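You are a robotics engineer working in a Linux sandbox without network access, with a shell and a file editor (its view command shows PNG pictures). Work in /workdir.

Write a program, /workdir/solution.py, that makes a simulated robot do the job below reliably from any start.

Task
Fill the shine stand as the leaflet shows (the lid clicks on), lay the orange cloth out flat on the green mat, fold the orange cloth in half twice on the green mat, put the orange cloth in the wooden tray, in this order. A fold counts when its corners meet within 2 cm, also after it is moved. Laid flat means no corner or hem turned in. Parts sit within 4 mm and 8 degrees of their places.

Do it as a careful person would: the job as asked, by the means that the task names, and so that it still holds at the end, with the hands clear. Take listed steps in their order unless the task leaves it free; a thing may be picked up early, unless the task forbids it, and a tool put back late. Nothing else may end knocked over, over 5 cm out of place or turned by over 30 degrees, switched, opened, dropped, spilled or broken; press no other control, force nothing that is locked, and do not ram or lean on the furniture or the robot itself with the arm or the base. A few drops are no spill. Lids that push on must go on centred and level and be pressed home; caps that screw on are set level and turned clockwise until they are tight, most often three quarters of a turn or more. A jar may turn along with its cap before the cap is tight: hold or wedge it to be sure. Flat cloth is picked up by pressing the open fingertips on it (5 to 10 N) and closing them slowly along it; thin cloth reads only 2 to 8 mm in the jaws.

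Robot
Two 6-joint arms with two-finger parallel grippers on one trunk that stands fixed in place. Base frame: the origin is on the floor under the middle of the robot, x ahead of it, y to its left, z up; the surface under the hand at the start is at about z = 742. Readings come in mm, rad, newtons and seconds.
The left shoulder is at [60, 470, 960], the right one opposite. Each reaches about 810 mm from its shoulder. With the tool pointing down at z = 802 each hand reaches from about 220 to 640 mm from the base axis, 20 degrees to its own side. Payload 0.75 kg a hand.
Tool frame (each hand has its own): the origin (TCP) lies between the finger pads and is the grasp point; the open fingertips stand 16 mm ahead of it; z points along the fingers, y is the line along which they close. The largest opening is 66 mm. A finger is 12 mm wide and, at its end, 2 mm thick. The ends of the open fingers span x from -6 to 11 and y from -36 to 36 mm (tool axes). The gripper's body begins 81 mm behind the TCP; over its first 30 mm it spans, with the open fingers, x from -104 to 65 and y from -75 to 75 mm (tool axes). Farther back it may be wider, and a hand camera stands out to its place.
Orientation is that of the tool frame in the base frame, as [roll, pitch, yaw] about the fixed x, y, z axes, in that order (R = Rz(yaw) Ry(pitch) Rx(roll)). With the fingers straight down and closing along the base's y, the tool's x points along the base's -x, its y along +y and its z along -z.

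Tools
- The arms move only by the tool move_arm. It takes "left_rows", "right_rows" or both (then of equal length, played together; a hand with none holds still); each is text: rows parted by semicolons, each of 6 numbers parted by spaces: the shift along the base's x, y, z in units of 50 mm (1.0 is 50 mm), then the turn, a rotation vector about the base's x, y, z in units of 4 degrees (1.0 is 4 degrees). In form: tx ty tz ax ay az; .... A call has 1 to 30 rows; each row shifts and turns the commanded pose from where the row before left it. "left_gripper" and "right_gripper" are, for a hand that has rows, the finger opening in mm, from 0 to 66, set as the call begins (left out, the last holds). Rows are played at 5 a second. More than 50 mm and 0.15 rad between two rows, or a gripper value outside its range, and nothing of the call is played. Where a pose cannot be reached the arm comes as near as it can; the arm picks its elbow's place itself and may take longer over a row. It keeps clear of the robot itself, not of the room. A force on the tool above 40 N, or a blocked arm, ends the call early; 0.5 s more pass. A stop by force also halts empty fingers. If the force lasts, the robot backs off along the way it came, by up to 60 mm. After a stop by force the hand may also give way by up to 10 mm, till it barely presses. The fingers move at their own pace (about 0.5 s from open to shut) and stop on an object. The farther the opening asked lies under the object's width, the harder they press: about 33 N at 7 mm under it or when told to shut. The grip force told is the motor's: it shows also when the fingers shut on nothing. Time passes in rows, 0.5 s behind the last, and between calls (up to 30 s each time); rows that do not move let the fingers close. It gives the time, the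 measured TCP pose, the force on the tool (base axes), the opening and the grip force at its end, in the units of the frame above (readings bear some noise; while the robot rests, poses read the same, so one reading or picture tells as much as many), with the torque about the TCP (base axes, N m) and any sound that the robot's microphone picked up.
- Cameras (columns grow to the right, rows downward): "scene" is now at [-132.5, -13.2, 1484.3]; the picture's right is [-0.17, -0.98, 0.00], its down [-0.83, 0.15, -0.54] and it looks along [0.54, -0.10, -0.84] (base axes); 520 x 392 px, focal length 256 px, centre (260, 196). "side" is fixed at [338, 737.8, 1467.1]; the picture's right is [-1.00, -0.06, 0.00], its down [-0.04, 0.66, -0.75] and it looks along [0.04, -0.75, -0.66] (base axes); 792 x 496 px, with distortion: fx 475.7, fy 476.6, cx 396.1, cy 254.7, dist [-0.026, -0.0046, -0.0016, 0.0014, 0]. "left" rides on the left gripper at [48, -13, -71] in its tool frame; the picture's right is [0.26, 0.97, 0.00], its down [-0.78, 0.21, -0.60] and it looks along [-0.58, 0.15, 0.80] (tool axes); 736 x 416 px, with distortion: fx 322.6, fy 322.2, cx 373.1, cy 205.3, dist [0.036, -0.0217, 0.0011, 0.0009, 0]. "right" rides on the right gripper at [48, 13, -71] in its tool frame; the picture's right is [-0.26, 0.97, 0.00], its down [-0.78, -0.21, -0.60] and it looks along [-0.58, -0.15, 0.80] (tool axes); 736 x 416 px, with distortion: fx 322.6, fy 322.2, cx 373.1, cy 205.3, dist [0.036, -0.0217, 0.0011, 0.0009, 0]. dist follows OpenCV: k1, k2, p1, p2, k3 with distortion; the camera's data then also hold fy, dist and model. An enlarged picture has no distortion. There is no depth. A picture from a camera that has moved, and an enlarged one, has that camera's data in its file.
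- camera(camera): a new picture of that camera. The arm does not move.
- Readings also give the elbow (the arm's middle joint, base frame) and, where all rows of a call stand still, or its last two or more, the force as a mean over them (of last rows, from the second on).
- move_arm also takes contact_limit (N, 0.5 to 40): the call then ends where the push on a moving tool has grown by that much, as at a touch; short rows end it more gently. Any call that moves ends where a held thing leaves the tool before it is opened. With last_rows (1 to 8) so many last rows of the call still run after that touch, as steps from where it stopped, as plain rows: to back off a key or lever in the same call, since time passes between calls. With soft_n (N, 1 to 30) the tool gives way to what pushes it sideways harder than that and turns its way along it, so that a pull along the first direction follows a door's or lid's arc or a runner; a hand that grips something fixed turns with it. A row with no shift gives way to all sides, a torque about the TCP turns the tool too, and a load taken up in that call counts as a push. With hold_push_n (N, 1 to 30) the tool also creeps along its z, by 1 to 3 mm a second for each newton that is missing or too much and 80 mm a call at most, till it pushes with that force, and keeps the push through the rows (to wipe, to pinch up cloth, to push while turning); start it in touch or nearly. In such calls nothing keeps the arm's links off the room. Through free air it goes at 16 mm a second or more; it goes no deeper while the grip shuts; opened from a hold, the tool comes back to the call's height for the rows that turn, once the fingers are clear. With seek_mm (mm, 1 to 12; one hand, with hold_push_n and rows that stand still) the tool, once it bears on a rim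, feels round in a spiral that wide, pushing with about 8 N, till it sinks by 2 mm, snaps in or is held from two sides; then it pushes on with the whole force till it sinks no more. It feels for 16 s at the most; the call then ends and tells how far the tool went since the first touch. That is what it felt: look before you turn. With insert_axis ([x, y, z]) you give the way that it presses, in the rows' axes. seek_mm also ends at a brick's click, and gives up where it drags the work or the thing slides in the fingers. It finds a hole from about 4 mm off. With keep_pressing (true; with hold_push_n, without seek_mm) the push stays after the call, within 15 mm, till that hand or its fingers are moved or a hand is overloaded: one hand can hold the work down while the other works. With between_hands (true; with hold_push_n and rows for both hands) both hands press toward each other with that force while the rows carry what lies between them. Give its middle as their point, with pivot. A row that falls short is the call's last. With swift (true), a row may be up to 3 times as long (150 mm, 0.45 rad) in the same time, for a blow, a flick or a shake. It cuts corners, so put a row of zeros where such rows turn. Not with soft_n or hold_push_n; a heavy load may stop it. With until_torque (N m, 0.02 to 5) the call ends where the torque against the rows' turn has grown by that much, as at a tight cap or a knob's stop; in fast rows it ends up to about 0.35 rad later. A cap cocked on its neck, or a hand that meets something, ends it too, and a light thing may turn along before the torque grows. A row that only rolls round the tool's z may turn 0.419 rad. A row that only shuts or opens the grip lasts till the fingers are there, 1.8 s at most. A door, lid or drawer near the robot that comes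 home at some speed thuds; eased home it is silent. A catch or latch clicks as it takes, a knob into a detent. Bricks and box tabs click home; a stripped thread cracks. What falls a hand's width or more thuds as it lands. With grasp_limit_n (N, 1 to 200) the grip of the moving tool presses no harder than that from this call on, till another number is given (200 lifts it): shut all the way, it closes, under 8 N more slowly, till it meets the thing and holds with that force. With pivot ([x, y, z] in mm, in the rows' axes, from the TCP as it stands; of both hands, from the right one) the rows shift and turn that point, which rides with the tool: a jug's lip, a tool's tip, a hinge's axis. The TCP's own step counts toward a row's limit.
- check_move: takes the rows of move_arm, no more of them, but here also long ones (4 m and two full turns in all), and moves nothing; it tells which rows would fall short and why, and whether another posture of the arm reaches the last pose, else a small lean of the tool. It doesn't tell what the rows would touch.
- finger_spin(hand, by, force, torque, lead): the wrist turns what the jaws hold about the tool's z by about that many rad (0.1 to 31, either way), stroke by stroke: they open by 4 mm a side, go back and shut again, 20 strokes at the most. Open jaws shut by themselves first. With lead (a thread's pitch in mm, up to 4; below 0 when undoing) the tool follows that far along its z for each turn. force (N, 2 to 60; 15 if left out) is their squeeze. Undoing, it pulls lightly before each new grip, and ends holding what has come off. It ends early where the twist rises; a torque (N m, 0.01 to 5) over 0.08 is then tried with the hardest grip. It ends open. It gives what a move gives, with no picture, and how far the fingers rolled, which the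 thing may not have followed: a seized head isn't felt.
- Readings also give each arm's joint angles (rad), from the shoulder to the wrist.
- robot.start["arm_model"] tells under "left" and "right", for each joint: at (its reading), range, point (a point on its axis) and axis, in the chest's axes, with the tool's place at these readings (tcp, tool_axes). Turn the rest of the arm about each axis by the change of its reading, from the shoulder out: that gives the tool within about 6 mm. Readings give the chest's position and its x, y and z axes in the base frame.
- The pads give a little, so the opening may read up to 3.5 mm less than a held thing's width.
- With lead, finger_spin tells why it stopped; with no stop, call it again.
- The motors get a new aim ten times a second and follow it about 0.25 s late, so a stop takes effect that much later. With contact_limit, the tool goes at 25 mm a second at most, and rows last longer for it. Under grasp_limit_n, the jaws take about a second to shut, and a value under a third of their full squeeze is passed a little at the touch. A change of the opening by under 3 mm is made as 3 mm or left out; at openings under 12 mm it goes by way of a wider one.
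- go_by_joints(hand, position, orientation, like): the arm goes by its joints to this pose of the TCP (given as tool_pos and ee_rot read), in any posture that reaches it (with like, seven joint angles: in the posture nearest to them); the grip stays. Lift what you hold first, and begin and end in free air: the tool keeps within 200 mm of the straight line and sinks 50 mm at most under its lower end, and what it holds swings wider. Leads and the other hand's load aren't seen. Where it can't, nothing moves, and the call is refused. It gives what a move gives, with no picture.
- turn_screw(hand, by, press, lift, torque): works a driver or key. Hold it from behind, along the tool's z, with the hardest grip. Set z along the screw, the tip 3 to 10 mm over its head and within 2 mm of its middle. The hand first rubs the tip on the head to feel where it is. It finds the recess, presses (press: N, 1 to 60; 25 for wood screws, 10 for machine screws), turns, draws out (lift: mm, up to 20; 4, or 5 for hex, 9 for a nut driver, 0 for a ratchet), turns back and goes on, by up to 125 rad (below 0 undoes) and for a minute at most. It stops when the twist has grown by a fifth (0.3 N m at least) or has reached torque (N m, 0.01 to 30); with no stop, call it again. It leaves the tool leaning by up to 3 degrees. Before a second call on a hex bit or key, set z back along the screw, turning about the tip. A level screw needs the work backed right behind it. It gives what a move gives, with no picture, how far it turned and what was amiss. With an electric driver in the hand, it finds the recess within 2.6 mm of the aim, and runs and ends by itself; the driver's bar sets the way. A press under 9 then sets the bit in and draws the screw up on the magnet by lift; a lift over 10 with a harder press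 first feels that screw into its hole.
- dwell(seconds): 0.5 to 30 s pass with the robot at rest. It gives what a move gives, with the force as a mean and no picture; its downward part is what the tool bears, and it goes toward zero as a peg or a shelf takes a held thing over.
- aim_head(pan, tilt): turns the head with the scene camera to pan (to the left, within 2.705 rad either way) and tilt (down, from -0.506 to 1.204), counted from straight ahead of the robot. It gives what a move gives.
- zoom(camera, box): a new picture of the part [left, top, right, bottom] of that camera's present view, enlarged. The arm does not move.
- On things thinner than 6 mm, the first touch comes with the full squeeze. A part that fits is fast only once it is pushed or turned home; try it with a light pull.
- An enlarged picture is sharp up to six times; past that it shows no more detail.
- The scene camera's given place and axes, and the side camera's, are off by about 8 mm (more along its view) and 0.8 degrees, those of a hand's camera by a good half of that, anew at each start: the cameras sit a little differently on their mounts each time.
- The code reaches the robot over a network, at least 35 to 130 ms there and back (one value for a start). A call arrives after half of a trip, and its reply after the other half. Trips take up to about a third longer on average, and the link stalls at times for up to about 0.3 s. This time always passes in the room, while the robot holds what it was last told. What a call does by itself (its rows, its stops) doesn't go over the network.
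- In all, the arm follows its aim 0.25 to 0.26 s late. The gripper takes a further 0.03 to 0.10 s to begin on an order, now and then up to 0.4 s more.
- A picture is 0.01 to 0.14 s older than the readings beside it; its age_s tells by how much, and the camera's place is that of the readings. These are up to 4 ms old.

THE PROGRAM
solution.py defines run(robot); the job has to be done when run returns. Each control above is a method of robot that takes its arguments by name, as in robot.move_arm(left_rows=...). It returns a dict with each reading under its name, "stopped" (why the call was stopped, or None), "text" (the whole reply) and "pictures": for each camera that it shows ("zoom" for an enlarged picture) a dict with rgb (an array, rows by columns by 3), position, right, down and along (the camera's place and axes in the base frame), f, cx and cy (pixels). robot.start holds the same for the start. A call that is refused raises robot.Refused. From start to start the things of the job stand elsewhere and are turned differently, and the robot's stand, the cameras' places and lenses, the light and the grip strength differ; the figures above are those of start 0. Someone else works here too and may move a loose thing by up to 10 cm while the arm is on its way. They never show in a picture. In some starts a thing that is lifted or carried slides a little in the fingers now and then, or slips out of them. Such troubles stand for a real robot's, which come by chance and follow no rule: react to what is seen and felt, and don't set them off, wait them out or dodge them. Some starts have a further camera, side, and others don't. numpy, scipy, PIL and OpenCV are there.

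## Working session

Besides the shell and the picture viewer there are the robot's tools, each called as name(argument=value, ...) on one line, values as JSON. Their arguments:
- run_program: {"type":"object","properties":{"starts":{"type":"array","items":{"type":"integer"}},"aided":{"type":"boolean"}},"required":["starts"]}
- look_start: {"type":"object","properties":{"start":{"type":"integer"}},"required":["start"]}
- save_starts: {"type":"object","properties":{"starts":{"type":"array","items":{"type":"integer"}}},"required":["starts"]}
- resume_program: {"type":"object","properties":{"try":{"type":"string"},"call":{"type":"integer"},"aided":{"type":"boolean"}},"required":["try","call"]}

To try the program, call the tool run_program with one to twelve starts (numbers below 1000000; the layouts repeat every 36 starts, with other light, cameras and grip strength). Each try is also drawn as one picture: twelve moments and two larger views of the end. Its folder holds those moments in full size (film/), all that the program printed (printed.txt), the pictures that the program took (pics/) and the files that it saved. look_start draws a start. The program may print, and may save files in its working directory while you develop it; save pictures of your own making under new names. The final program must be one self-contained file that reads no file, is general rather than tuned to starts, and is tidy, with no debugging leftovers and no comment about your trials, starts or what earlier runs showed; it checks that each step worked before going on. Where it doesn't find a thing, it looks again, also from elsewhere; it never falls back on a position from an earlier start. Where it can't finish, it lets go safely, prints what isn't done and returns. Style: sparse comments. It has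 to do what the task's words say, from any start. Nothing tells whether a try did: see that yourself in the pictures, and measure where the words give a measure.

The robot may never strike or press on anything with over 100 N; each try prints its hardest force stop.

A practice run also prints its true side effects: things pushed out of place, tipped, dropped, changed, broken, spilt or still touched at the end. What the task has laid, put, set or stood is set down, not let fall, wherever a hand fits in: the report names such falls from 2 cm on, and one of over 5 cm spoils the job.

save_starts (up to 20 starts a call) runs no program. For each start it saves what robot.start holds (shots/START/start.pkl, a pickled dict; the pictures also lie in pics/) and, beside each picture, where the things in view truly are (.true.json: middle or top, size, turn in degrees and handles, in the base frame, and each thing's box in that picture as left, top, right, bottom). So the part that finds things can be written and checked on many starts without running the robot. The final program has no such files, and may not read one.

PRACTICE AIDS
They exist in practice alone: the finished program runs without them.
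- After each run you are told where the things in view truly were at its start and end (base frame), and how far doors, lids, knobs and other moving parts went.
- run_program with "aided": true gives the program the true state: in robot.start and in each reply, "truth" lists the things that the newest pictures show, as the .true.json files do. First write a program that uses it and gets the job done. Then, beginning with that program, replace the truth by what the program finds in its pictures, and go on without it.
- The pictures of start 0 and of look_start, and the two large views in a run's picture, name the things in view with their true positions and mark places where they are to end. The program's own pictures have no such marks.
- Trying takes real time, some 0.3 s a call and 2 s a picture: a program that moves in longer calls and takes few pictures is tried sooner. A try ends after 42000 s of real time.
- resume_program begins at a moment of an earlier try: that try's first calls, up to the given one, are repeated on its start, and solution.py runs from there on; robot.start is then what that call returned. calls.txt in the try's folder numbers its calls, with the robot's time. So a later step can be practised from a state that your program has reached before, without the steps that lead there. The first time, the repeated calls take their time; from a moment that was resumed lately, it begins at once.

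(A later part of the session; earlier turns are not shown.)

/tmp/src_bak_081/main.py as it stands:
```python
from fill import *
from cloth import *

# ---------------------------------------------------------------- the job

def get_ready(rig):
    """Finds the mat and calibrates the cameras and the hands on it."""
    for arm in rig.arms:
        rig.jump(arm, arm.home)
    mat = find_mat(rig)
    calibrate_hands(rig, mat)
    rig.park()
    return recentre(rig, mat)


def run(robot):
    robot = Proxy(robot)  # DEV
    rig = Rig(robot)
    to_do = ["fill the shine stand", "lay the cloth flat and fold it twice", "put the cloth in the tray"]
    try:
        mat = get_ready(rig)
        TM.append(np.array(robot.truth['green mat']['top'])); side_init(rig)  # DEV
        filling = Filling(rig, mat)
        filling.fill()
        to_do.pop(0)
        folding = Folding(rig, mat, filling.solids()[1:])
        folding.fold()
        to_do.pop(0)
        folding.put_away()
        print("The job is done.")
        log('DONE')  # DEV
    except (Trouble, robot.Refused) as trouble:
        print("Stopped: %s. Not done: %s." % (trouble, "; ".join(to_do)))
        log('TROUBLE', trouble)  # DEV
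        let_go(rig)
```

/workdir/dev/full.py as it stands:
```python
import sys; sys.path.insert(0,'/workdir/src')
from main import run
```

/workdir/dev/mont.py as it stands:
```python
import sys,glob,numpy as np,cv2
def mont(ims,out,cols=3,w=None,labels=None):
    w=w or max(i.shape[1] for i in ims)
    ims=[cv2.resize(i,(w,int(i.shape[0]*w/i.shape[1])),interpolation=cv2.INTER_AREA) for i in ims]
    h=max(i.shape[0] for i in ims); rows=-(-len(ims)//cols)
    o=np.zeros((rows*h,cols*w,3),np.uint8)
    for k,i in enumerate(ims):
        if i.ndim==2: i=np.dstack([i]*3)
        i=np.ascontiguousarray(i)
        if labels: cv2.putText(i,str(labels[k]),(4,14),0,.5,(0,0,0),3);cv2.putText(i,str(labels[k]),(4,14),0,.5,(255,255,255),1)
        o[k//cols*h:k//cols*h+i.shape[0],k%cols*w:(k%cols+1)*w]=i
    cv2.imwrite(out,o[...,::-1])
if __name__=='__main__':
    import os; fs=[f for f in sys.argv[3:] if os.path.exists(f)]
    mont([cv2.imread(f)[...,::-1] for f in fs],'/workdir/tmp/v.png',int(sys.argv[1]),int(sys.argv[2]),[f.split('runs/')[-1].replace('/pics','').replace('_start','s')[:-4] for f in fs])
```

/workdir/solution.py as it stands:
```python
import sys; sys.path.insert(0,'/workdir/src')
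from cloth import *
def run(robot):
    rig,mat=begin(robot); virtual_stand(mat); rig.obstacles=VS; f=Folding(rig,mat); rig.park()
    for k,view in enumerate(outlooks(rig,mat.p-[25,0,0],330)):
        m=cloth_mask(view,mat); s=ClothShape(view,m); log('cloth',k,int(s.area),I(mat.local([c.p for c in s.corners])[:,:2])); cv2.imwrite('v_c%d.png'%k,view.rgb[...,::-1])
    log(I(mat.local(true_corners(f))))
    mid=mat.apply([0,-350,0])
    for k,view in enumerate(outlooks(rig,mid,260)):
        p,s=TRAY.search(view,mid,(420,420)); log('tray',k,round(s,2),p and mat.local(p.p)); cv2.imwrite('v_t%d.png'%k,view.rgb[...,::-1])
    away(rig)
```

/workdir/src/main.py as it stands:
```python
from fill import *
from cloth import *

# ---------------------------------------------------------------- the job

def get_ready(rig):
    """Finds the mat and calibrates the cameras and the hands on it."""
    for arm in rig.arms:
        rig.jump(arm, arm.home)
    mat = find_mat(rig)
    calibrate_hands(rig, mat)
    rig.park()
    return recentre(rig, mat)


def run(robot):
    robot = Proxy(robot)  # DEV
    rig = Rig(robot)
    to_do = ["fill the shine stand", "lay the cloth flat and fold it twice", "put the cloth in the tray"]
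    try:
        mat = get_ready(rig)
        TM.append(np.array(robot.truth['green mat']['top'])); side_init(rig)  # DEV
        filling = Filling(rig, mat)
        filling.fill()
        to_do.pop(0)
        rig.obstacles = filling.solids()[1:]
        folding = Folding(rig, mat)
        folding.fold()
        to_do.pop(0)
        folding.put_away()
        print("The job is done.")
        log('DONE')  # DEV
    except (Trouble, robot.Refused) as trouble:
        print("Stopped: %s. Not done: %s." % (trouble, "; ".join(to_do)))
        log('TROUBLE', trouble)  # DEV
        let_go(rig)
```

run_program(starts=[1,12], aided=true)

```text
start 1: the program ran to its end; ended at 22 s after 19 calls; force stops 0; side effects: none; picture: runs/083_start1/film.png
truly, at the start (base frame, mm): small wax tin middle [241.0, 160.0, 754.0], turned 138.0 degrees; white lotion bottle middle [260.0, 334.0, 775.0], turned 57.0 degrees; red shine brush middle [347.0, 161.0, 756.0], turned 128.0 degrees; dauber middle [355.0, 330.0, 797.0], turned -90.0 degrees; blue tin lid middle [252.0, 263.0, 745.0], turned 96.0 degrees; orange cloth middle [457.0, -59.0, 753.0], its own corners [[545.0, 43.0, 744.0], [607.0, -102.0, 743.0], [417.0, -199.0, 743.0], [280.0, 29.0, 743.0]], 52% lying open; green mat top [445.0, -100.0, 742.0], turned -90.0 degrees; wooden tray top [415.0, -450.0, 745.0], turned -90.0 degrees; cork filler middle [410.0, 450.0, 762.0], turned 0.0 degrees; steel shank middle [305.0, 450.0, 762.0], turned 0.0 degrees; dark heel lift middle [410.0, 541.0, 763.0], turned -90.0 degrees; steel toe plate middle [516.0, 538.0, 761.0], turned -90.0 degrees; pale heel lift middle [305.0, 541.0, 763.0], turned -90.0 degrees; pale heel lift middle [410.0, 636.0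, 763.0], turned -90.0 degrees; ribbed top piece middle [515.0, 636.0, 763.0], turned -90.0 degrees; dark heel lift middle [305.0, 636.0, 763.0], turned -90.0 degrees
truly, at the end (base frame, mm): small wax tin middle [241.0, 160.0, 754.0], turned 138.0 degrees; white lotion bottle middle [260.0, 334.0, 775.0], turned 57.0 degrees; red shine brush middle [347.0, 161.0, 756.0], turned 128.0 degrees; dauber middle [355.0, 330.0, 797.0], turned -90.0 degrees; blue tin lid middle [252.0, 263.0, 745.0], turned 96.0 degrees; orange cloth middle [457.0, -59.0, 753.0], its own corners [[545.0, 43.0, 744.0], [607.0, -102.0, 743.0], [417.0, -199.0, 743.0], [280.0, 29.0, 743.0]], 52% lying open; green mat top [445.0, -100.0, 742.0], turned -90.0 degrees; wooden tray top [415.0, -450.0, 745.0], turned -90.0 degrees

start 12: the program ran to its end; ended at 23 s after 19 calls; force stops 0; side effects: none; picture: runs/083_start12/film.png
truly, at the start (base frame, mm): small wax tin middle [349.0, 92.0, 754.0], turned -71.0 degrees; white lotion bottle middle [372.0, 274.0, 775.0], turned 178.0 degrees; red shine brush middle [445.0, 120.0, 755.0], turned -109.0 degrees; dauber middle [455.0, 230.0, 797.0], turned -90.0 degrees; blue tin lid middle [451.0, 293.0, 745.0], turned 69.0 degrees; orange cloth middle [505.0, -187.0, 753.0], its own corners [[593.0, -87.0, 744.0], [657.0, -232.0, 743.0], [455.0, -328.0, 743.0], [330.0, -96.0, 743.0]], 52% lying open; green mat top [545.0, -200.0, 742.0], turned -90.0 degrees; wooden tray top [515.0, -550.0, 745.0], turned -90.0 degrees; wooden tray middle [515.0, -550.0, 753.0], turned -90.0 degrees; steel shank middle [405.0, 350.0, 762.0], turned 0.0 degrees
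truly, at the end (base frame, mm): small wax tin middle [349.0, 92.0, 754.0], turned -71.0 degrees; white lotion bottle middle [372.0, 274.0, 775.0], turned 178.0 degrees; red shine brush middle [445.0, 120.0, 755.0], turned -109.0 degrees; dauber middle [455.0, 230.0, 797.0], turned -90.0 degrees; blue tin lid middle [451.0, 293.0, 745.0], turned 69.0 degrees; orange cloth middle [505.0, -187.0, 753.0], its own corners [[593.0, -87.0, 744.0], [657.0, -232.0, 743.0], [455.0, -328.0, 743.0], [330.0, -96.0, 743.0]], 52% lying open; green mat top [545.0, -200.0, 742.0], turned -90.0 degrees; wooden tray top [515.0, -550.0, 745.0], turned -90.0 degrees
```

```bash
cd /workdir && tail -n 20 runs/083_*/log.txt && python3 dev/mont.py 2 640 runs/083_*/v_c2.png runs/083_*/v_t2.png
```

```text
==> runs/083_start1/log.txt <==
cloth 0 53104 [[100,143],[-165,129],[-28,-99],[124,-42],[157,-6]]
cloth 1 52999 [[100,143],[-165,128],[-28,-99],[160,-1]]
cloth 2 51668 [[-28,-99],[160,-3],[168,55],[157,120],[101,140],[-47,130],[-101,130],[-165,128]]
[[100,143,2],[162,-2,1],[-28,-99,1],[-165,129,1]]
tray 0 0.99 [ -29.9 -349.9   -2. ]
tray 1 1.0 [ -29.8 -350.1   -2. ]
tray 2 0.76 [ -28.4 -351.    -2. ]

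==> runs/083_start12/log.txt <==
cloth 0 53287 [[48,113],[-215,105],[-91,-127],[73,-75],[110,-33]]
cloth 1 52940 [[48,112],[-214,104],[-91,-127],[72,-75],[107,-35]]
cloth 2 43113 [[-91,-127],[108,-33],[103,88],[48,113],[-180,104]]
[[48,113,2],[112,-32,1],[-90,-128,1],[-215,104,1]]
tray 0 1.0 [ -30.1 -349.6   -2. ]
tray 1 1.0 [ -30.  -349.8   -2. ]
tray 2 0.75 [ -28.8 -351.3   -2. ]
```

View /workdir/tmp/v.png

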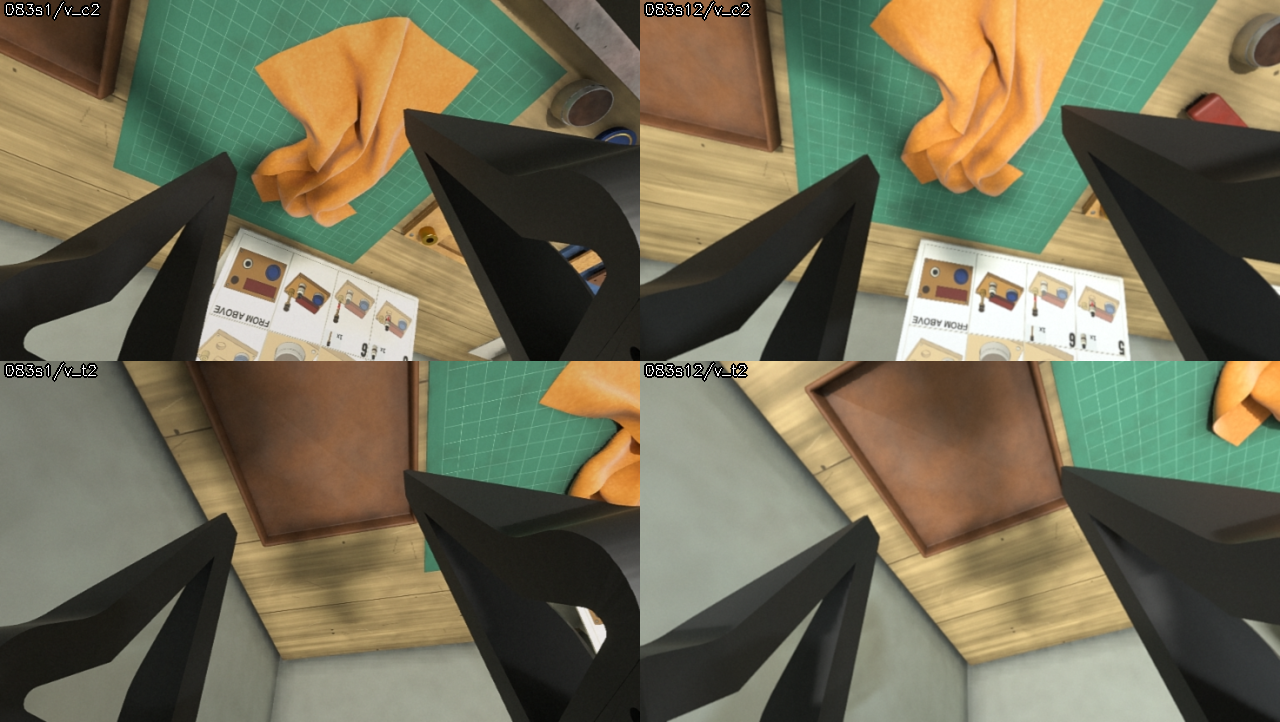

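```bash
cd /workdir && cp dev/full.py solution.py
```

```text
(no output)
```

run_program(starts=[192,228,185,193,196,188,187,181,194,195,182,183], aided=true)

```text
start 192: the program ran to its end; ended at 603 s after 391 calls; force stops 0; side effects: none; picture: runs/084_start192/film.png
truly, at the start (base frame, mm): small wax tin middle [349.0, 92.0, 754.0], turned -71.0 degrees; white lotion bottle middle [372.0, 274.0, 775.0], turned 178.0 degrees; red shine brush middle [445.0, 120.0, 755.0], turned -109.0 degrees; dauber middle [455.0, 230.0, 797.0], turned -90.0 degrees; blue tin lid middle [451.0, 293.0, 745.0], turned 69.0 degrees; orange cloth middle [505.0, -187.0, 753.0], its own corners [[593.0, -87.0, 744.0], [657.0, -232.0, 743.0], [455.0, -328.0, 743.0], [330.0, -96.0, 743.0]], 52% lying open; green mat top [545.0, -200.0, 742.0], turned -90.0 degrees; wooden tray top [515.0, -550.0, 745.0], turned -90.0 degrees; steel shank middle [405.0, 350.0, 762.0], turned 0.0 degrees; cork filler middle [510.0, 350.0, 762.0], turned 0.0 degrees; wooden tray middle [515.0, -550.0, 753.0], turned -90.0 degrees; pale heel lift middle [405.0, 441.0, 763.0], turned -90.0 degrees
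truly, at the end (base frame, mm): small wax tin middle [545.0, 175.0, 762.0], turned -55.0 degrees; white lotion bottle middle [545.0, 81.0, 783.0], turned -163.0 degrees; red shine brush middle [607.0, 150.0, 763.0], turned 90.0 degrees; dauber middle [606.0, 58.0, 801.0], turned -75.0 degrees; blue tin lid middle [545.0, 175.0, 774.0], turned 142.0 degrees; orange cloth middle [511.0, -544.0, 750.0], its own corners [[603.0, -477.0, 752.0], [592.0, -477.0, 746.0], [599.0, -479.0, 746.0], [593.0, -479.0, 750.0]], 24% lying open; green mat top [545.0, -200.0, 742.0], turned -90.0 degrees; wooden tray top [515.0, -550.0, 745.0], turned -90.0 degrees; pale heel lift middle [405.0, 441.0, 763.0], turned -90.0 degrees; dark heel lift middle [405.0, 536.0, 763.0], turned -90.0 degrees; steel shank middle [405.0, 350.0, 762.0], turned 0.0 degrees; dark heel lift middle [510.0, 441.0, 763.0], turned -90.0 degrees; pale heel lift middle [510.0, 536.0, 763.0], turned -90.0 degrees; cork filler middle [510.0, 350.0, 762.0], turned 0.0 degrees; wooden tray middle [515.0, -550.0, 753.0], turned -90.0 degrees; steel toe plate middle [616.0, 438.0, 761.0], turned -90.0 degrees
Laying the cloth out again: the cloth does not lie flat
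The job is done.

start 228: the program ran to its end; ended at 518 s after 349 calls; force stops 0; side effects: none; picture: runs/084_start228/film.png
truly, at the start (base frame, mm): small wax tin middle [349.0, 92.0, 754.0], turned -71.0 degrees; white lotion bottle middle [372.0, 274.0, 775.0], turned 178.0 degrees; red shine brush middle [445.0, 120.0, 755.0], turned -109.0 degrees; dauber middle [455.0, 230.0, 797.0], turned -90.0 degrees; blue tin lid middle [451.0, 293.0, 745.0], turned 69.0 degrees; orange cloth middle [505.0, -187.0, 753.0], its own corners [[593.0, -87.0, 744.0], [657.0, -232.0, 743.0], [455.0, -328.0, 743.0], [330.0, -96.0, 743.0]], 52% lying open; green mat top [545.0, -200.0, 742.0], turned -90.0 degrees; wooden tray top [515.0, -550.0, 745.0], turned -90.0 degrees; steel shank middle [405.0, 350.0, 762.0], turned 0.0 degrees; cork filler middle [510.0, 350.0, 762.0], turned 0.0 degrees; pale heel lift middle [405.0, 441.0, 763.0], turned -90.0 degrees; dark heel lift middle [510.0, 441.0, 763.0], turned -90.0 degrees
truly, at the end (base frame, mm): small wax tin middle [545.0, 176.0, 762.0], turned -54.0 degrees; white lotion bottle middle [545.0, 81.0, 783.0], turned -167.0 degrees; red shine brush middle [606.0, 151.0, 763.0], turned 90.0 degrees; dauber middle [605.0, 60.0, 801.0], turned -75.0 degrees; blue tin lid middle [545.0, 176.0, 774.0], turned 144.0 degrees; orange cloth middle [505.0, -539.0, 751.0], its own corners [[583.0, -468.0, 761.0], [578.0, -469.0, 746.0], [594.0, -470.0, 749.0], [585.0, -478.0, 760.0]], 25% lying open; green mat top [545.0, -200.0, 742.0], turned -90.0 degrees; wooden tray top [515.0, -550.0, 745.0], turned -90.0 degrees; pale heel lift middle [405.0, 441.0, 763.0], turned -90.0 degrees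; dark heel lift middle [405.0, 536.0, 763.0], turned -90.0 degrees; steel shank middle [405.0, 350.0, 762.0], turned 0.0 degrees; dark heel lift middle [510.0, 441.0, 763.0], turned -90.0 degrees; pale heel lift middle [510.0, 536.0, 763.0], turned -90.0 degrees; wooden tray middle [515.0, -550.0, 753.0], turned -90.0 degrees; cork filler middle [510.0, 350.0, 762.0], turned 0.0 degrees; steel toe plate middle [616.0, 438.0, 761.0], turned -90.0 degrees
The job is done.

start 185: the program ran to its end; ended at 460 s after 323 calls; force stops 0; side effects: none; picture: runs/084_start185/film.png
truly, at the start (base frame, mm): small wax tin middle [346.0, 110.0, 754.0], turned 154.0 degrees; white lotion bottle middle [350.0, 237.0, 775.0], turned -147.0 degrees; red shine brush middle [446.0, 107.0, 756.0], turned 115.0 degrees; dauber middle [455.0, 280.0, 797.0], turned -90.0 degrees; blue tin lid middle [590.0, 302.0, 745.0], turned -35.0 degrees; orange cloth middle [527.0, -128.0, 753.0], its own corners [[588.0, -11.0, 744.0], [685.0, -136.0, 743.0], [512.0, -275.0, 743.0], [336.0, -83.0, 743.0]], 51% lying open; green mat top [545.0, -150.0, 742.0], turned -90.0 degrees; wooden tray top [515.0, -500.0, 745.0], turned -90.0 degrees; steel shank middle [405.0, 400.0, 762.0], turned 0.0 degrees; wooden tray middle [515.0, -500.0, 753.0], turned -90.0 degrees; cork filler middle [510.0, 400.0, 762.0], turned 0.0 degrees
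truly, at the end (base frame, mm): small wax tin middle [545.0, 225.0, 762.0], turned -175.0 degrees; white lotion bottle middle [545.0, 131.0, 783.0], turned -132.0 degrees; red shine brush middle [607.0, 200.0, 763.0], turned 90.0 degrees; dauber middle [606.0, 109.0, 801.0], turned -91.0 degrees; blue tin lid middle [545.0, 225.0, 774.0], turned 11.0 degrees; orange cloth middle [512.0, -495.0, 751.0], its own corners [[609.0, -433.0, 752.0], [582.0, -421.0, 746.0], [601.0, -426.0, 746.0], [599.0, -433.0, 749.0]], 25% lying open; green mat top [545.0, -150.0, 742.0], turned -90.0 degrees; wooden tray top [515.0, -500.0, 745.0], turned -90.0 degrees; pale heel lift middle [405.0, 491.0, 763.0], turned -90.0 degrees; steel shank middle [405.0, 400.0, 762.0], turned 0.0 degrees; dark heel lift middle [405.0, 586.0, 763.0], turned -90.0 degrees; dark heel lift middle [510.0, 491.0, 763.0], turned -90.0 degrees; wooden tray middle [515.0, -500.0, 753.0], turned -90.0 degrees; cork filler middle [510.0, 400.0, 762.0], turned 0.0 degrees; pale heel lift middle [510.0, 586.0, 763.0], turned -90.0 degrees; steel toe plate middle [616.0, 488.0, 761.0], turned -90.0 degrees
The job is done.

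start 193: the program ran to its end; ended at 467 s after 317 calls; force stops 0; side effects: none; picture: runs/084_start193/film.png
truly, at the start (base frame, mm): small wax tin middle [331.0, 129.0, 754.0], turned -23.0 degrees; white lotion bottle middle [351.0, 288.0, 775.0], turned -96.0 degrees; red shine brush middle [439.0, 118.0, 755.0], turned 20.0 degrees; dauber middle [455.0, 280.0, 797.0], turned -90.0 degrees; blue tin lid middle [340.0, 217.0, 745.0], turned -145.0 degrees; orange cloth middle [578.0, -201.0, 753.0], its own corners [[678.0, -114.0, 744.0], [723.0, -265.0, 743.0], [512.0, -332.0, 743.0], [418.0, -89.0, 743.0]], 52% lying open; green mat top [545.0, -150.0, 742.0], turned -90.0 degrees; wooden tray top [515.0, -500.0, 745.0], turned -90.0 degrees; steel shank middle [405.0, 400.0, 762.0], turned 0.0 degrees; cork filler middle [510.0, 400.0, 762.0], turned 0.0 degrees
truly, at the end (base frame, mm): small wax tin middle [545.0, 226.0, 762.0], turned 7.0 degrees; white lotion bottle middle [546.0, 130.0, 783.0], turned -96.0 degrees; red shine brush middle [605.0, 201.0, 763.0], turned -90.0 degrees; dauber middle [605.0, 109.0, 801.0], turned -92.0 degrees; blue tin lid middle [545.0, 226.0, 774.0], turned 140.0 degrees; orange cloth middle [506.0, -496.0, 750.0], its own corners [[593.0, -421.0, 754.0], [594.0, -427.0, 746.0], [595.0, -429.0, 747.0], [581.0, -426.0, 751.0]], 26% lying open; green mat top [545.0, -150.0, 742.0], turned -90.0 degrees; wooden tray top [515.0, -500.0, 745.0], turned -90.0 degrees; pale heel lift middle [405.0, 491.0, 763.0], turned -90.0 degrees; steel shank middle [405.0, 400.0, 762.0], turned 0.0 degrees; dark heel lift middle [405.0, 586.0, 763.0], turned -90.0 degrees; dark heel lift middle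 [510.0, 491.0, 763.0], turned -90.0 degrees; wooden tray middle [515.0, -500.0, 753.0], turned -90.0 degrees; cork filler middle [510.0, 400.0, 762.0], turned 0.0 degrees; pale heel lift middle [510.0, 586.0, 763.0], turned -90.0 degrees; steel toe plate middle [616.0, 488.0, 761.0], turned -90.0 degrees
The job is done.

start 196: the program ran to its end; ended at 461 s after 314 calls; force stops 0; side effects: none; picture: runs/084_start196/film.png
truly, at the start (base frame, mm): small wax tin middle [370.0, 123.0, 754.0], turned -35.0 degrees; white lotion bottle middle [333.0, 211.0, 775.0], turned 98.0 degrees; red shine brush middle [457.0, 164.0, 755.0], turned -83.0 degrees; dauber middle [455.0, 280.0, 797.0], turned -90.0 degrees; blue tin lid middle [340.0, 331.0, 745.0], turned -174.0 degrees; orange cloth middle [585.0, -178.0, 753.0], its own corners [[694.0, -101.0, 744.0], [722.0, -257.0, 743.0], [508.0, -303.0, 743.0], [433.0, -51.0, 743.0]], 52% lying open; green mat top [545.0, -150.0, 742.0], turned -90.0 degrees; wooden tray top [515.0, -500.0, 745.0], turned -90.0 degrees; steel shank middle [405.0, 400.0, 762.0], turned 0.0 degrees; cork filler middle [510.0, 400.0, 762.0], turned 0.0 degrees; pale heel lift middle [405.0, 491.0, 763.0], turned -90.0 degrees; wooden tray middle [515.0, -500.0, 753.0], turned -90.0 degrees
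truly, at the end (base frame, mm): small wax tin middle [545.0, 226.0, 762.0], turned -36.0 degrees; white lotion bottle middle [545.0, 131.0, 783.0], turned 113.0 degrees; red shine brush middle [605.0, 200.0, 763.0], turned -90.0 degrees; dauber middle [606.0, 110.0, 801.0], turned -90.0 degrees; blue tin lid middle [545.0, 226.0, 774.0], turned 140.0 degrees; orange cloth middle [507.0, -495.0, 751.0], its own corners [[599.0, -426.0, 754.0], [582.0, -426.0, 746.0], [594.0, -427.0, 746.0], [592.0, -427.0, 751.0]], 25% lying open; green mat top [545.0, -150.0, 742.0], turned -90.0 degrees; wooden tray top [515.0, -500.0, 745.0], turned -90.0 degrees; pale heel lift middle [405.0, 491.0, 763.0], turned -90.0 degrees; steel shank middle [405.0, 400.0, 762.0], turned 0.0 degrees; dark heel lift middle [405.0, 586.0, 763.0], turned -90.0 degrees; dark heel lift middle [510.0, 491.0, 763.0], turned -90.0 degrees; cork filler middle [510.0, 400.0, 762.0], turned 0.0 degrees; wooden tray middle [515.0, -500.0, 753.0], turned -90.0 degrees; pale heel lift middle [510.0, 586.0, 763.0], turned -90.0 degrees; steel toe plate middle [616.0, 489.0, 761.0], turned -90.0 degrees
The job is done.

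start 188: the program ran to its end; ended at 459 s after 314 calls; force stops 0; side effects: none; picture: runs/084_start188/film.png
truly, at the start (base frame, mm): small wax tin middle [295.0, 96.0, 754.0], turned 152.0 degrees; white lotion bottle middle [288.0, 283.0, 775.0], turned -95.0 degrees; red shine brush middle [386.0, 135.0, 755.0], turned 112.0 degrees; dauber middle [405.0, 230.0, 797.0], turned -90.0 degrees; blue tin lid middle [295.0, 210.0, 745.0], turned -87.0 degrees; orange cloth middle [543.0, -167.0, 753.0], its own corners [[643.0, -81.0, 744.0], [688.0, -232.0, 743.0], [471.0, -297.0, 743.0], [381.0, -54.0, 743.0]], 52% lying open; green mat top [495.0, -200.0, 742.0], turned -90.0 degrees; wooden tray top [465.0, -550.0, 745.0], turned -90.0 degrees; steel shank middle [355.0, 350.0, 762.0], turned 0.0 degrees; wooden tray middle [465.0, -550.0, 753.0], turned -90.0 degrees; cork filler middle [460.0, 350.0, 762.0], turned 0.0 degrees
truly, at the end (base frame, mm): white lotion bottle middle [495.0, 81.0, 783.0], turned -125.0 degrees; red shine brush middle [557.0, 150.0, 763.0], turned 90.0 degrees; dauber middle [556.0, 58.0, 801.0], turned -106.0 degrees; blue tin lid middle [495.0, 176.0, 774.0], turned -178.0 degrees; orange cloth middle [460.0, -543.0, 750.0], its own corners [[551.0, -471.0, 750.0], [539.0, -472.0, 746.0], [546.0, -474.0, 746.0], [538.0, -472.0, 750.0]], 24% lying open; green mat top [495.0, -200.0, 742.0], turned -90.0 degrees; wooden tray top [465.0, -550.0, 745.0], turned -90.0 degrees; pale heel lift middle [355.0, 441.0, 763.0], turned -90.0 degrees; dark heel lift middle [355.0, 536.0, 763.0], turned -90.0 degrees; steel shank middle [355.0, 350.0, 762.0], turned 0.0 degrees; dark heel lift middle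 [460.0, 441.0, 763.0], turned -90.0 degrees; pale heel lift middle [460.0, 536.0, 763.0], turned -90.0 degrees; wooden tray middle [465.0, -550.0, 753.0], turned -90.0 degrees; cork filler middle [460.0, 350.0, 762.0], turned 0.0 degrees; steel toe plate middle [566.0, 438.0, 761.0], turned -90.0 degrees; ribbed top piece middle [565.0, 536.0, 763.0], turned -90.0 degrees
The job is done.

start 187: the program ran to its end; ended at 485 s after 334 calls; force stops 0; side effects: none; picture: runs/084_start187/film.png
truly, at the start (base frame, mm): small wax tin middle [250.0, 124.0, 754.0], turned -81.0 degrees; white lotion bottle middle [274.0, 306.0, 775.0], turned 52.0 degrees; red shine brush middle [348.0, 125.0, 755.0], turned 99.0 degrees; dauber middle [355.0, 280.0, 797.0], turned -90.0 degrees; blue tin lid middle [246.0, 223.0, 745.0], turned 100.0 degrees; orange cloth middle [448.0, -109.0, 753.0], its own corners [[516.0, 4.0, 744.0], [603.0, -128.0, 743.0], [424.0, -259.0, 743.0], [261.0, -54.0, 743.0]], 51% lying open; green mat top [445.0, -150.0, 742.0], turned -90.0 degrees; wooden tray top [415.0, -500.0, 745.0], turned -90.0 degrees; steel shank middle [305.0, 400.0, 762.0], turned 0.0 degrees; cork filler middle [410.0, 400.0, 762.0], turned 0.0 degrees; pale heel lift middle [305.0, 491.0, 763.0], turned -90.0 degrees; dark heel lift middle [410.0, 491.0, 763.0], turned -90.0 degrees; wooden tray middle [415.0, -500.0, 753.0], turned -90.0 degrees
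truly, at the end (base frame, mm): small wax tin middle [445.0, 226.0, 762.0], turned -96.0 degrees; white lotion bottle middle [445.0, 130.0, 783.0], turned 51.0 degrees; red shine brush middle [505.0, 201.0, 763.0], turned 90.0 degrees; dauber middle [506.0, 109.0, 801.0], turned -108.0 degrees; blue tin lid middle [445.0, 226.0, 774.0], turned 86.0 degrees; orange cloth middle [412.0, -494.0, 751.0], its own corners [[503.0, -428.0, 756.0], [484.0, -419.0, 746.0], [498.0, -421.0, 746.0], [494.0, -430.0, 751.0]], 25% lying open; green mat top [445.0, -150.0, 742.0], turned -90.0 degrees; wooden tray top [415.0, -500.0, 745.0], turned -90.0 degrees; pale heel lift middle [305.0, 491.0, 763.0], turned -90.0 degrees; steel shank middle [305.0, 400.0, 762.0], turned 0.0 degrees; dark heel lift middle [305.0, 586.0, 763.0], turned -90.0 degrees; dark heel lift middle [410.0, 491.0, 763.0], turned -90.0 degrees; wooden tray middle [415.0, -500.0, 753.0], turned -90.0 degrees; cork filler middle [410.0, 400.0, 762.0], turned 0.0 degrees; pale heel lift middle [410.0, 586.0, 763.0], turned -90.0 degrees; steel toe plate middle [516.0, 488.0, 761.0], turned -90.0 degrees
Laying the cloth out again: a move was cut short
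The job is done.

start 181: the program ran to its end; ended at 460 s after 320 calls; force stops 0; side effects: none; picture: runs/084_start181/film.png
truly, at the start (base frame, mm): small wax tin middle [241.0, 160.0, 754.0], turned 138.0 degrees; white lotion bottle middle [260.0, 334.0, 775.0], turned 57.0 degrees; red shine brush middle [347.0, 161.0, 756.0], turned 128.0 degrees; dauber middle [355.0, 330.0, 797.0], turned -90.0 degrees; blue tin lid middle [252.0, 263.0, 745.0], turned 96.0 degrees; orange cloth middle [457.0, -59.0, 753.0], its own corners [[545.0, 43.0, 744.0], [607.0, -102.0, 743.0], [417.0, -199.0, 743.0], [280.0, 29.0, 743.0]], 52% lying open; green mat top [445.0, -100.0, 742.0], turned -90.0 degrees; wooden tray top [415.0, -450.0, 745.0], turned -90.0 degrees; steel shank middle [305.0, 450.0, 762.0], turned 0.0 degrees; cork filler middle [410.0, 450.0, 762.0], turned 0.0 degrees; pale heel lift middle [305.0, 541.0, 763.0], turned -90.0 degrees; dark heel lift middle [410.0, 541.0, 763.0], turned -90.0 degrees; steel toe plate middle [516.0, 538.0, 761.0], turned -90.0 degrees
truly, at the end (base frame, mm): small wax tin middle [446.0, 276.0, 762.0], turned 111.0 degrees; white lotion bottle middle [445.0, 180.0, 783.0], turned 28.0 degrees; red shine brush middle [507.0, 250.0, 763.0], turned 90.0 degrees; dauber middle [506.0, 159.0, 801.0], turned -90.0 degrees; blue tin lid middle [446.0, 276.0, 774.0], turned 66.0 degrees; orange cloth middle [410.0, -448.0, 751.0], its own corners [[502.0, -380.0, 752.0], [485.0, -375.0, 746.0], [497.0, -378.0, 746.0], [490.0, -378.0, 751.0]], 26% lying open; green mat top [445.0, -100.0, 742.0], turned -90.0 degrees; wooden tray top [415.0, -450.0, 745.0], turned -90.0 degrees;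 steel shank middle [305.0, 450.0, 762.0], turned 0.0 degrees; pale heel lift middle [305.0, 541.0, 763.0], turned -90.0 degrees; cork filler middle [410.0, 450.0, 762.0], turned 0.0 degrees; dark heel lift middle [410.0, 541.0, 763.0], turned -90.0 degrees; wooden tray middle [415.0, -450.0, 753.0], turned -90.0 degrees; dark heel lift middle [305.0, 636.0, 763.0], turned -90.0 degrees; pale heel lift middle [410.0, 636.0, 763.0], turned -90.0 degrees; steel toe plate middle [516.0, 538.0, 761.0], turned -90.0 degrees
The job is done.

start 194: the program ran to its end; ended at 481 s after 329 calls; force stops 0; side effects: none; picture: runs/084_start194/film.png
truly, at the start (base frame, mm): small wax tin middle [255.0, 252.0, 754.0], turned 127.0 degrees; white lotion bottle middle [319.0, 380.0, 775.0], turned 158.0 degrees; red shine brush middle [340.0, 201.0, 755.0], turned -108.0 degrees; dauber middle [355.0, 330.0, 797.0], turned -90.0 degrees; blue tin lid middle [245.0, 359.0, 745.0], turned -142.0 degrees; orange cloth middle [499.0, -142.0, 753.0], its own corners [[602.0, -55.0, 744.0], [644.0, -208.0, 743.0], [432.0, -277.0, 743.0], [331.0, -29.0, 743.0]], 53% lying open; green mat top [445.0, -100.0, 742.0], turned -90.0 degrees; wooden tray top [415.0, -450.0, 745.0], turned -90.0 degrees; cork filler middle [410.0, 450.0, 762.0], turned 0.0 degrees; steel shank middle [305.0, 450.0, 762.0], turned 0.0 degrees; dark heel lift middle [410.0, 541.0, 763.0], turned -90.0 degrees; pale heel lift middle [305.0, 541.0, 763.0], turned -90.0 degrees; wooden tray middle [415.0, -450.0, 753.0], turned -90.0 degrees
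truly, at the end (base frame, mm): small wax tin middle [445.0, 275.0, 762.0], turned 127.0 degrees; white lotion bottle middle [445.0, 180.0, 783.0], turned 173.0 degrees; red shine brush middle [506.0, 250.0, 763.0], turned -90.0 degrees; dauber middle [506.0, 160.0, 801.0], turned -91.0 degrees; blue tin lid middle [445.0, 275.0, 774.0], turned -171.0 degrees; orange cloth middle [409.0, -446.0, 750.0], its own corners [[501.0, -376.0, 753.0], [492.0, -379.0, 746.0], [498.0, -381.0, 746.0], [490.0, -378.0, 751.0]], 25% lying open; green mat top [445.0, -100.0, 742.0], turned -90.0 degrees; wooden tray top [415.0, -450.0, 745.0], turned -90.0 degrees; steel shank middle [305.0, 450.0, 762.0], turned 0.0 degrees; pale heel lift middle [305.0, 541.0, 763.0], turned -90.0 degrees; cork filler middle [410.0, 450.0, 762.0], turned 0.0 degrees; dark heel lift middle [410.0, 541.0, 763.0], turned -90.0 degrees; dark heel lift middle [305.0, 636.0, 763.0], turned -90.0 degrees; wooden tray middle [415.0, -450.0, 753.0], turned -90.0 degrees; pale heel lift middle [410.0, 636.0, 763.0], turned -90.0 degrees; steel toe plate middle [516.0, 538.0, 761.0], turned -90.0 degrees
The job is done.

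start 195: the program ran to its end; ended at 460 s after 314 calls; force stops 0; side effects: none; picture: runs/084_start195/film.png
truly, at the start (base frame, mm): small wax tin middle [305.0, 127.0, 754.0], turned -74.0 degrees; white lotion bottle middle [270.0, 372.0, 775.0], turned -58.0 degrees; red shine brush middle [381.0, 187.0, 755.0], turned 92.0 degrees; dauber middle [405.0, 280.0, 797.0], turned -90.0 degrees; blue tin lid middle [257.0, 281.0, 745.0], turned 35.0 degrees; orange cloth middle [462.0, -176.0, 753.0], its own corners [[552.0, -78.0, 743.0], [613.0, -224.0, 743.0], [409.0, -318.0, 743.0], [289.0, -78.0, 743.0]], 53% lying open; green mat top [495.0, -150.0, 742.0], turned -90.0 degrees; wooden tray top [465.0, -500.0, 745.0], turned -90.0 degrees; steel shank middle [355.0, 400.0, 762.0], turned 0.0 degrees; cork filler middle [460.0, 400.0, 762.0], turned 0.0 degrees; pale heel lift middle [355.0, 491.0, 763.0], turned -90.0 degrees
truly, at the end (base frame, mm): small wax tin middle [495.0, 226.0, 762.0], turned -44.0 degrees; white lotion bottle middle [495.0, 131.0, 783.0], turned -73.0 degrees; red shine brush middle [557.0, 201.0, 763.0], turned 90.0 degrees; dauber middle [555.0, 109.0, 801.0], turned -91.0 degrees; blue tin lid middle [495.0, 226.0, 774.0], turned 51.0 degrees; orange cloth middle [458.0, -493.0, 751.0], its own corners [[548.0, -422.0, 751.0], [533.0, -422.0, 746.0], [544.0, -427.0, 746.0], [536.0, -420.0, 749.0]], 25% lying open; green mat top [495.0, -150.0, 742.0], turned -90.0 degrees; wooden tray top [465.0, -500.0, 745.0], turned -90.0 degrees; pale heel lift middle [355.0, 491.0, 763.0], turned -90.0 degrees; steel shank middle [355.0, 400.0, 762.0], turned 0.0 degrees; dark heel lift middle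 [355.0, 586.0, 763.0], turned -90.0 degrees; dark heel lift middle [460.0, 491.0, 763.0], turned -90.0 degrees; cork filler middle [460.0, 400.0, 762.0], turned 0.0 degrees; wooden tray middle [465.0, -500.0, 753.0], turned -90.0 degrees; pale heel lift middle [460.0, 586.0, 763.0], turned -90.0 degrees; steel toe plate middle [566.0, 488.0, 761.0], turned -90.0 degrees
The job is done.

start 182: the program ran to its end; ended at 462 s after 313 calls; force stops 0; side effects: none; picture: runs/084_start182/film.png
truly, at the start (base frame, mm): small wax tin middle [346.0, 220.0, 754.0], turned -91.0 degrees; white lotion bottle middle [277.0, 337.0, 775.0], turned 16.0 degrees; red shine brush middle [412.0, 205.0, 755.0], turned -93.0 degrees; dauber middle [405.0, 330.0, 797.0], turned -90.0 degrees; blue tin lid middle [487.0, 374.0, 745.0], turned 3.0 degrees; orange cloth middle [465.0, -57.0, 753.0], its own corners [[538.0, 55.0, 744.0], [622.0, -76.0, 743.0], [438.0, -206.0, 743.0], [276.0, 5.0, 743.0]], 52% lying open; green mat top [495.0, -100.0, 742.0], turned -90.0 degrees; wooden tray top [465.0, -450.0, 745.0], turned -90.0 degrees; steel shank middle [355.0, 450.0, 762.0], turned 0.0 degrees; cork filler middle [460.0, 450.0, 762.0], turned 0.0 degrees; pale heel lift middle [355.0, 541.0, 763.0], turned -90.0 degrees; dark heel lift middle [460.0, 541.0, 763.0], turned -90.0 degrees
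truly, at the end (base frame, mm): small wax tin middle [495.0, 276.0, 762.0], turned -74.0 degrees; white lotion bottle middle [495.0, 181.0, 783.0], turned 15.0 degrees; red shine brush middle [557.0, 251.0, 763.0], turned -90.0 degrees; dauber middle [556.0, 159.0, 801.0], turned -105.0 degrees; blue tin lid middle [495.0, 276.0, 774.0], turned -92.0 degrees; orange cloth middle [457.0, -441.0, 750.0], its own corners [[549.0, -371.0, 754.0], [539.0, -374.0, 746.0], [548.0, -376.0, 746.0], [537.0, -373.0, 751.0]], 25% lying open; green mat top [495.0, -100.0, 742.0], turned -90.0 degrees; wooden tray top [465.0, -450.0, 745.0], turned -90.0 degrees; steel shank middle [355.0, 450.0, 762.0], turned 0.0 degrees; pale heel lift middle [355.0, 541.0, 763.0], turned -90.0 degrees; cork filler middle [460.0, 450.0, 762.0], turned 0.0 degrees; dark heel lift middle [355.0, 636.0, 763.0], turned -90.0 degrees; dark heel lift middle [460.0, 541.0, 763.0], turned -90.0 degrees; wooden tray middle [465.0, -450.0, 753.0], turned -90.0 degrees; pale heel lift middle [460.0, 636.0, 763.0], turned -90.0 degrees; steel toe plate middle [566.0, 538.0, 761.0], turned -90.0 degrees
The job is done.

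start 183: the program ran to its end; ended at 579 s after 386 calls; force stops 0; side effects: none; picture: runs/084_start183/film.png
truly, at the start (base frame, mm): small wax tin middle [305.0, 183.0, 754.0], turned 148.0 degrees; white lotion bottle middle [502.0, 366.0, 775.0], turned 154.0 degrees; red shine brush middle [406.0, 233.0, 755.0], turned -81.0 degrees; dauber middle [405.0, 330.0, 797.0], turned -90.0 degrees; blue tin lid middle [332.0, 305.0, 745.0], turned -2.0 degrees; orange cloth middle [461.0, -102.0, 753.0], its own corners [[550.0, -2.0, 744.0], [613.0, -147.0, 743.0], [410.0, -242.0, 743.0], [287.0, -8.0, 743.0]], 52% lying open; green mat top [495.0, -100.0, 742.0], turned -90.0 degrees; wooden tray top [465.0, -450.0, 745.0], turned -90.0 degrees; steel shank middle [355.0, 450.0, 762.0], turned 0.0 degrees; cork filler middle [460.0, 450.0, 762.0], turned 0.0 degrees
truly, at the end (base frame, mm): small wax tin middle [495.0, 276.0, 762.0], turned 172.0 degrees; white lotion bottle middle [496.0, 180.0, 783.0], turned 141.0 degrees; red shine brush middle [556.0, 251.0, 763.0], turned -90.0 degrees; dauber middle [556.0, 158.0, 801.0], turned -104.0 degrees; blue tin lid middle [495.0, 276.0, 774.0], turned -5.0 degrees; orange cloth middle [459.0, -443.0, 751.0], its own corners [[546.0, -371.0, 753.0], [547.0, -375.0, 747.0], [552.0, -377.0, 746.0], [527.0, -367.0, 753.0]], 26% lying open; green mat top [495.0, -100.0, 742.0], turned -90.0 degrees; wooden tray top [465.0, -450.0, 745.0], turned -90.0 degrees; steel shank middle [355.0, 450.0, 762.0], turned 0.0 degrees; pale heel lift middle [355.0, 541.0, 763.0], turned -90.0 degrees; dark heel lift middle [355.0, 636.0, 763.0], turned -90.0 degrees; cork filler middle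 [460.0, 450.0, 762.0], turned 0.0 degrees; dark heel lift middle [460.0, 541.0, 763.0], turned -90.0 degrees; wooden tray middle [465.0, -450.0, 753.0], turned -90.0 degrees; pale heel lift middle [460.0, 636.0, 763.0], turned -90.0 degrees; steel toe plate middle [566.0, 538.0, 761.0], turned -90.0 degrees
Laying the cloth out again: the corners of the first fold do not meet
The job is done.
```

```bash
cd /workdir && python3 dev/rep.py 084 | cut -c1-600
```

```text
181:  z1 e182  0.99  z1 e184  1.0  F1 7 (6,-1,2|-5,-3,-1)  turn 2,5  up -1,6 S141[-10,5,0]  held [24,19] 1,6 2.6  drift [-18,-6] [[17,167],[17,162]]  F2 16 (0,-2|0,11|-1,-3|-1,5)  jaw 3.3  END 19 dy 7,3,5  !DONE  stand 10
182:  z2 e200  0.98  z2 e207  0.99  F1 7 (6,-3,2|-2,-5,1)  turn 4,6  up 2,6 S143[-8,6,0]  held [31,23] -1,11 2.6  drift [-19,-6] [[18,165],[19,160]]  F2 16 (2,-1|-1,6|0,-5|0,7)  jaw 3.2  END 13 dy 3,-2,3  !DONE  stand 99
183:  z2 e202  0.99  z2 e205  0.99  !SAY fold_once the corners of the first fold do not meet  turn_over 108,-14  z10 e208  1.0  z10 e210  1.0  F1 15 (8,12,0|-11,4,-3)  turn -10,9  up -10,15 S142[-2,-4,0]  held [33,16] -6,16 2.1  drift [-18,-2] [[15,167],[24,165]]  F2 30 (-3,-3|2,-1|-4,-6|14,17)  jaw 3.2  END 28 dy -8,-5,-10  !DONE  stand 99
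185:  z2 e206  0.99  z2 e206  1.0  F1 12 (7,-2,2|-12,-2,0)  turn 1,9  up -1,8 S140[-12,9,0]  held [27,20] -1,7 2.4  drift [-16,-6] [[15,169],[19,165]]  F2 25 (-5,-5|2,17|-1,-3|-6,2)  jaw 3.2  END 30 dy 10,4,3  !DONE  stand 69
187:  z2 e179  1.0  z2 e180  1.0  F1 7 (5,-2,2|-6,-2,0)  turn 2,6  up 2,5 S140[-10,7,0]  held [26,16] 0,6 2.4  drift [-19,-7] [[11,166],[15,162]]  !TEXT 282 left hand out of reach, approached as far as the arm can: row  !SAY fold_again a move was cut short  !TEXT 286 left hand out of reach, approached as far as the arm can: row  jaw 3.3  END 23 dy 9,4,2  !DONE  stand 14
188:  z2 e203  0.99  z2 e208  1.0  F1 9 (5,-5,2|-3,-7,0)  turn 5,6  up 4,8 S143[-7,6,0]  held [26,20] 2,8 2.6  drift [-18,-6] [[15,166],[20,161]]  F2 15 (-1,-5|-5,5|-1,-4|-5,5)  jaw 3.7  END 13 dy 5,-3,5  !DONE  stand 68
192:  z1 e206  0.97  !SAY flatten the cloth does not lie flat  z1 e217  0.97  z1 e217  0.98  F1 10 (6,-7,3|1,-2,2)  turn 8,6  up 5,7 S139[-11,7,0]  held [22,13] 3,9 2.3  drift [-26,-6] [[9,167],[15,163]]  F2 14 (-3,0|-3,3|-3,-5|-9,6)  jaw 3.1  END 13 dy 1,-3,5  !DONE  stand 99
193:  z5 e206  0.99  z2 e214  1.0  F1 11 (6,-8,2|0,-1,1)  turn 8,6  up 6,6 S139[-13,9,0]  held [24,16] 3,10 2.3  drift [-22,-4] [[7,167],[18,164]]  F2 16 (0,-3|-4,-4|-1,-4|-4,7)  jaw 3.4  END 15 dy 1,-5,2  !DONE  stand 99
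194:  z3 e187  0.99  z3 e190  1.0  F1 7 (0,-4,2|2,-6,1)  turn 5,0  up 4,0 S136[-11,10,0]  held [17,25] 1,4 2.5  drift [-29,-6] [[2,162],[5,157]]  F2 16 (-1,-7|-7,-1|-1,-8|-6,0)  jaw 3.4  END 12 dy 3,-4,4  !DONE  stand 99
195:  z2 e203  0.99  z2 e203  1.0  F1 9 (3,-2,4|-9,-1,0)  turn 2,4  up 1,8 S145[-12,5,0]  held [32,22] -2,12 2.4  drift [-13,-7] [[24,165],[21,163]]  F2 15 (9,1|1,8|-2,-3|2,4)  jaw 3.2  END 16 dy 11,7,10  !DONE  stand 99
196:  z2 e202  0.99  z2 e209  1.0  F1 7 (0,-5,1|-5,-4,0)  turn 4,-1  up 1,0 S138[-11,7,0]  held [25,21] 0,3 2.5  drift [-17,-6] [[14,167],[13,166]]  F2 16 (0,-2|-2,9|-1,-3|-5,0)  jaw 3.1  END 19 dy 4,0,4  !DONE  stand 99
228:  z2 e212  0.95  z2 e214  0.97  F1 10 (-6,-5,0|8,-5,1)  turn 4,-3  up 2,-2 S135[-12,7,0]  held [22,16] 4,-5 2.5  drift [-29,3] [[0,159],[5,159]]  F2 18 (1,0|-2,0|-1,2|-11,-2)  jaw 3.2  END 18 dy 1,0,1  !DONE  stand 16
```

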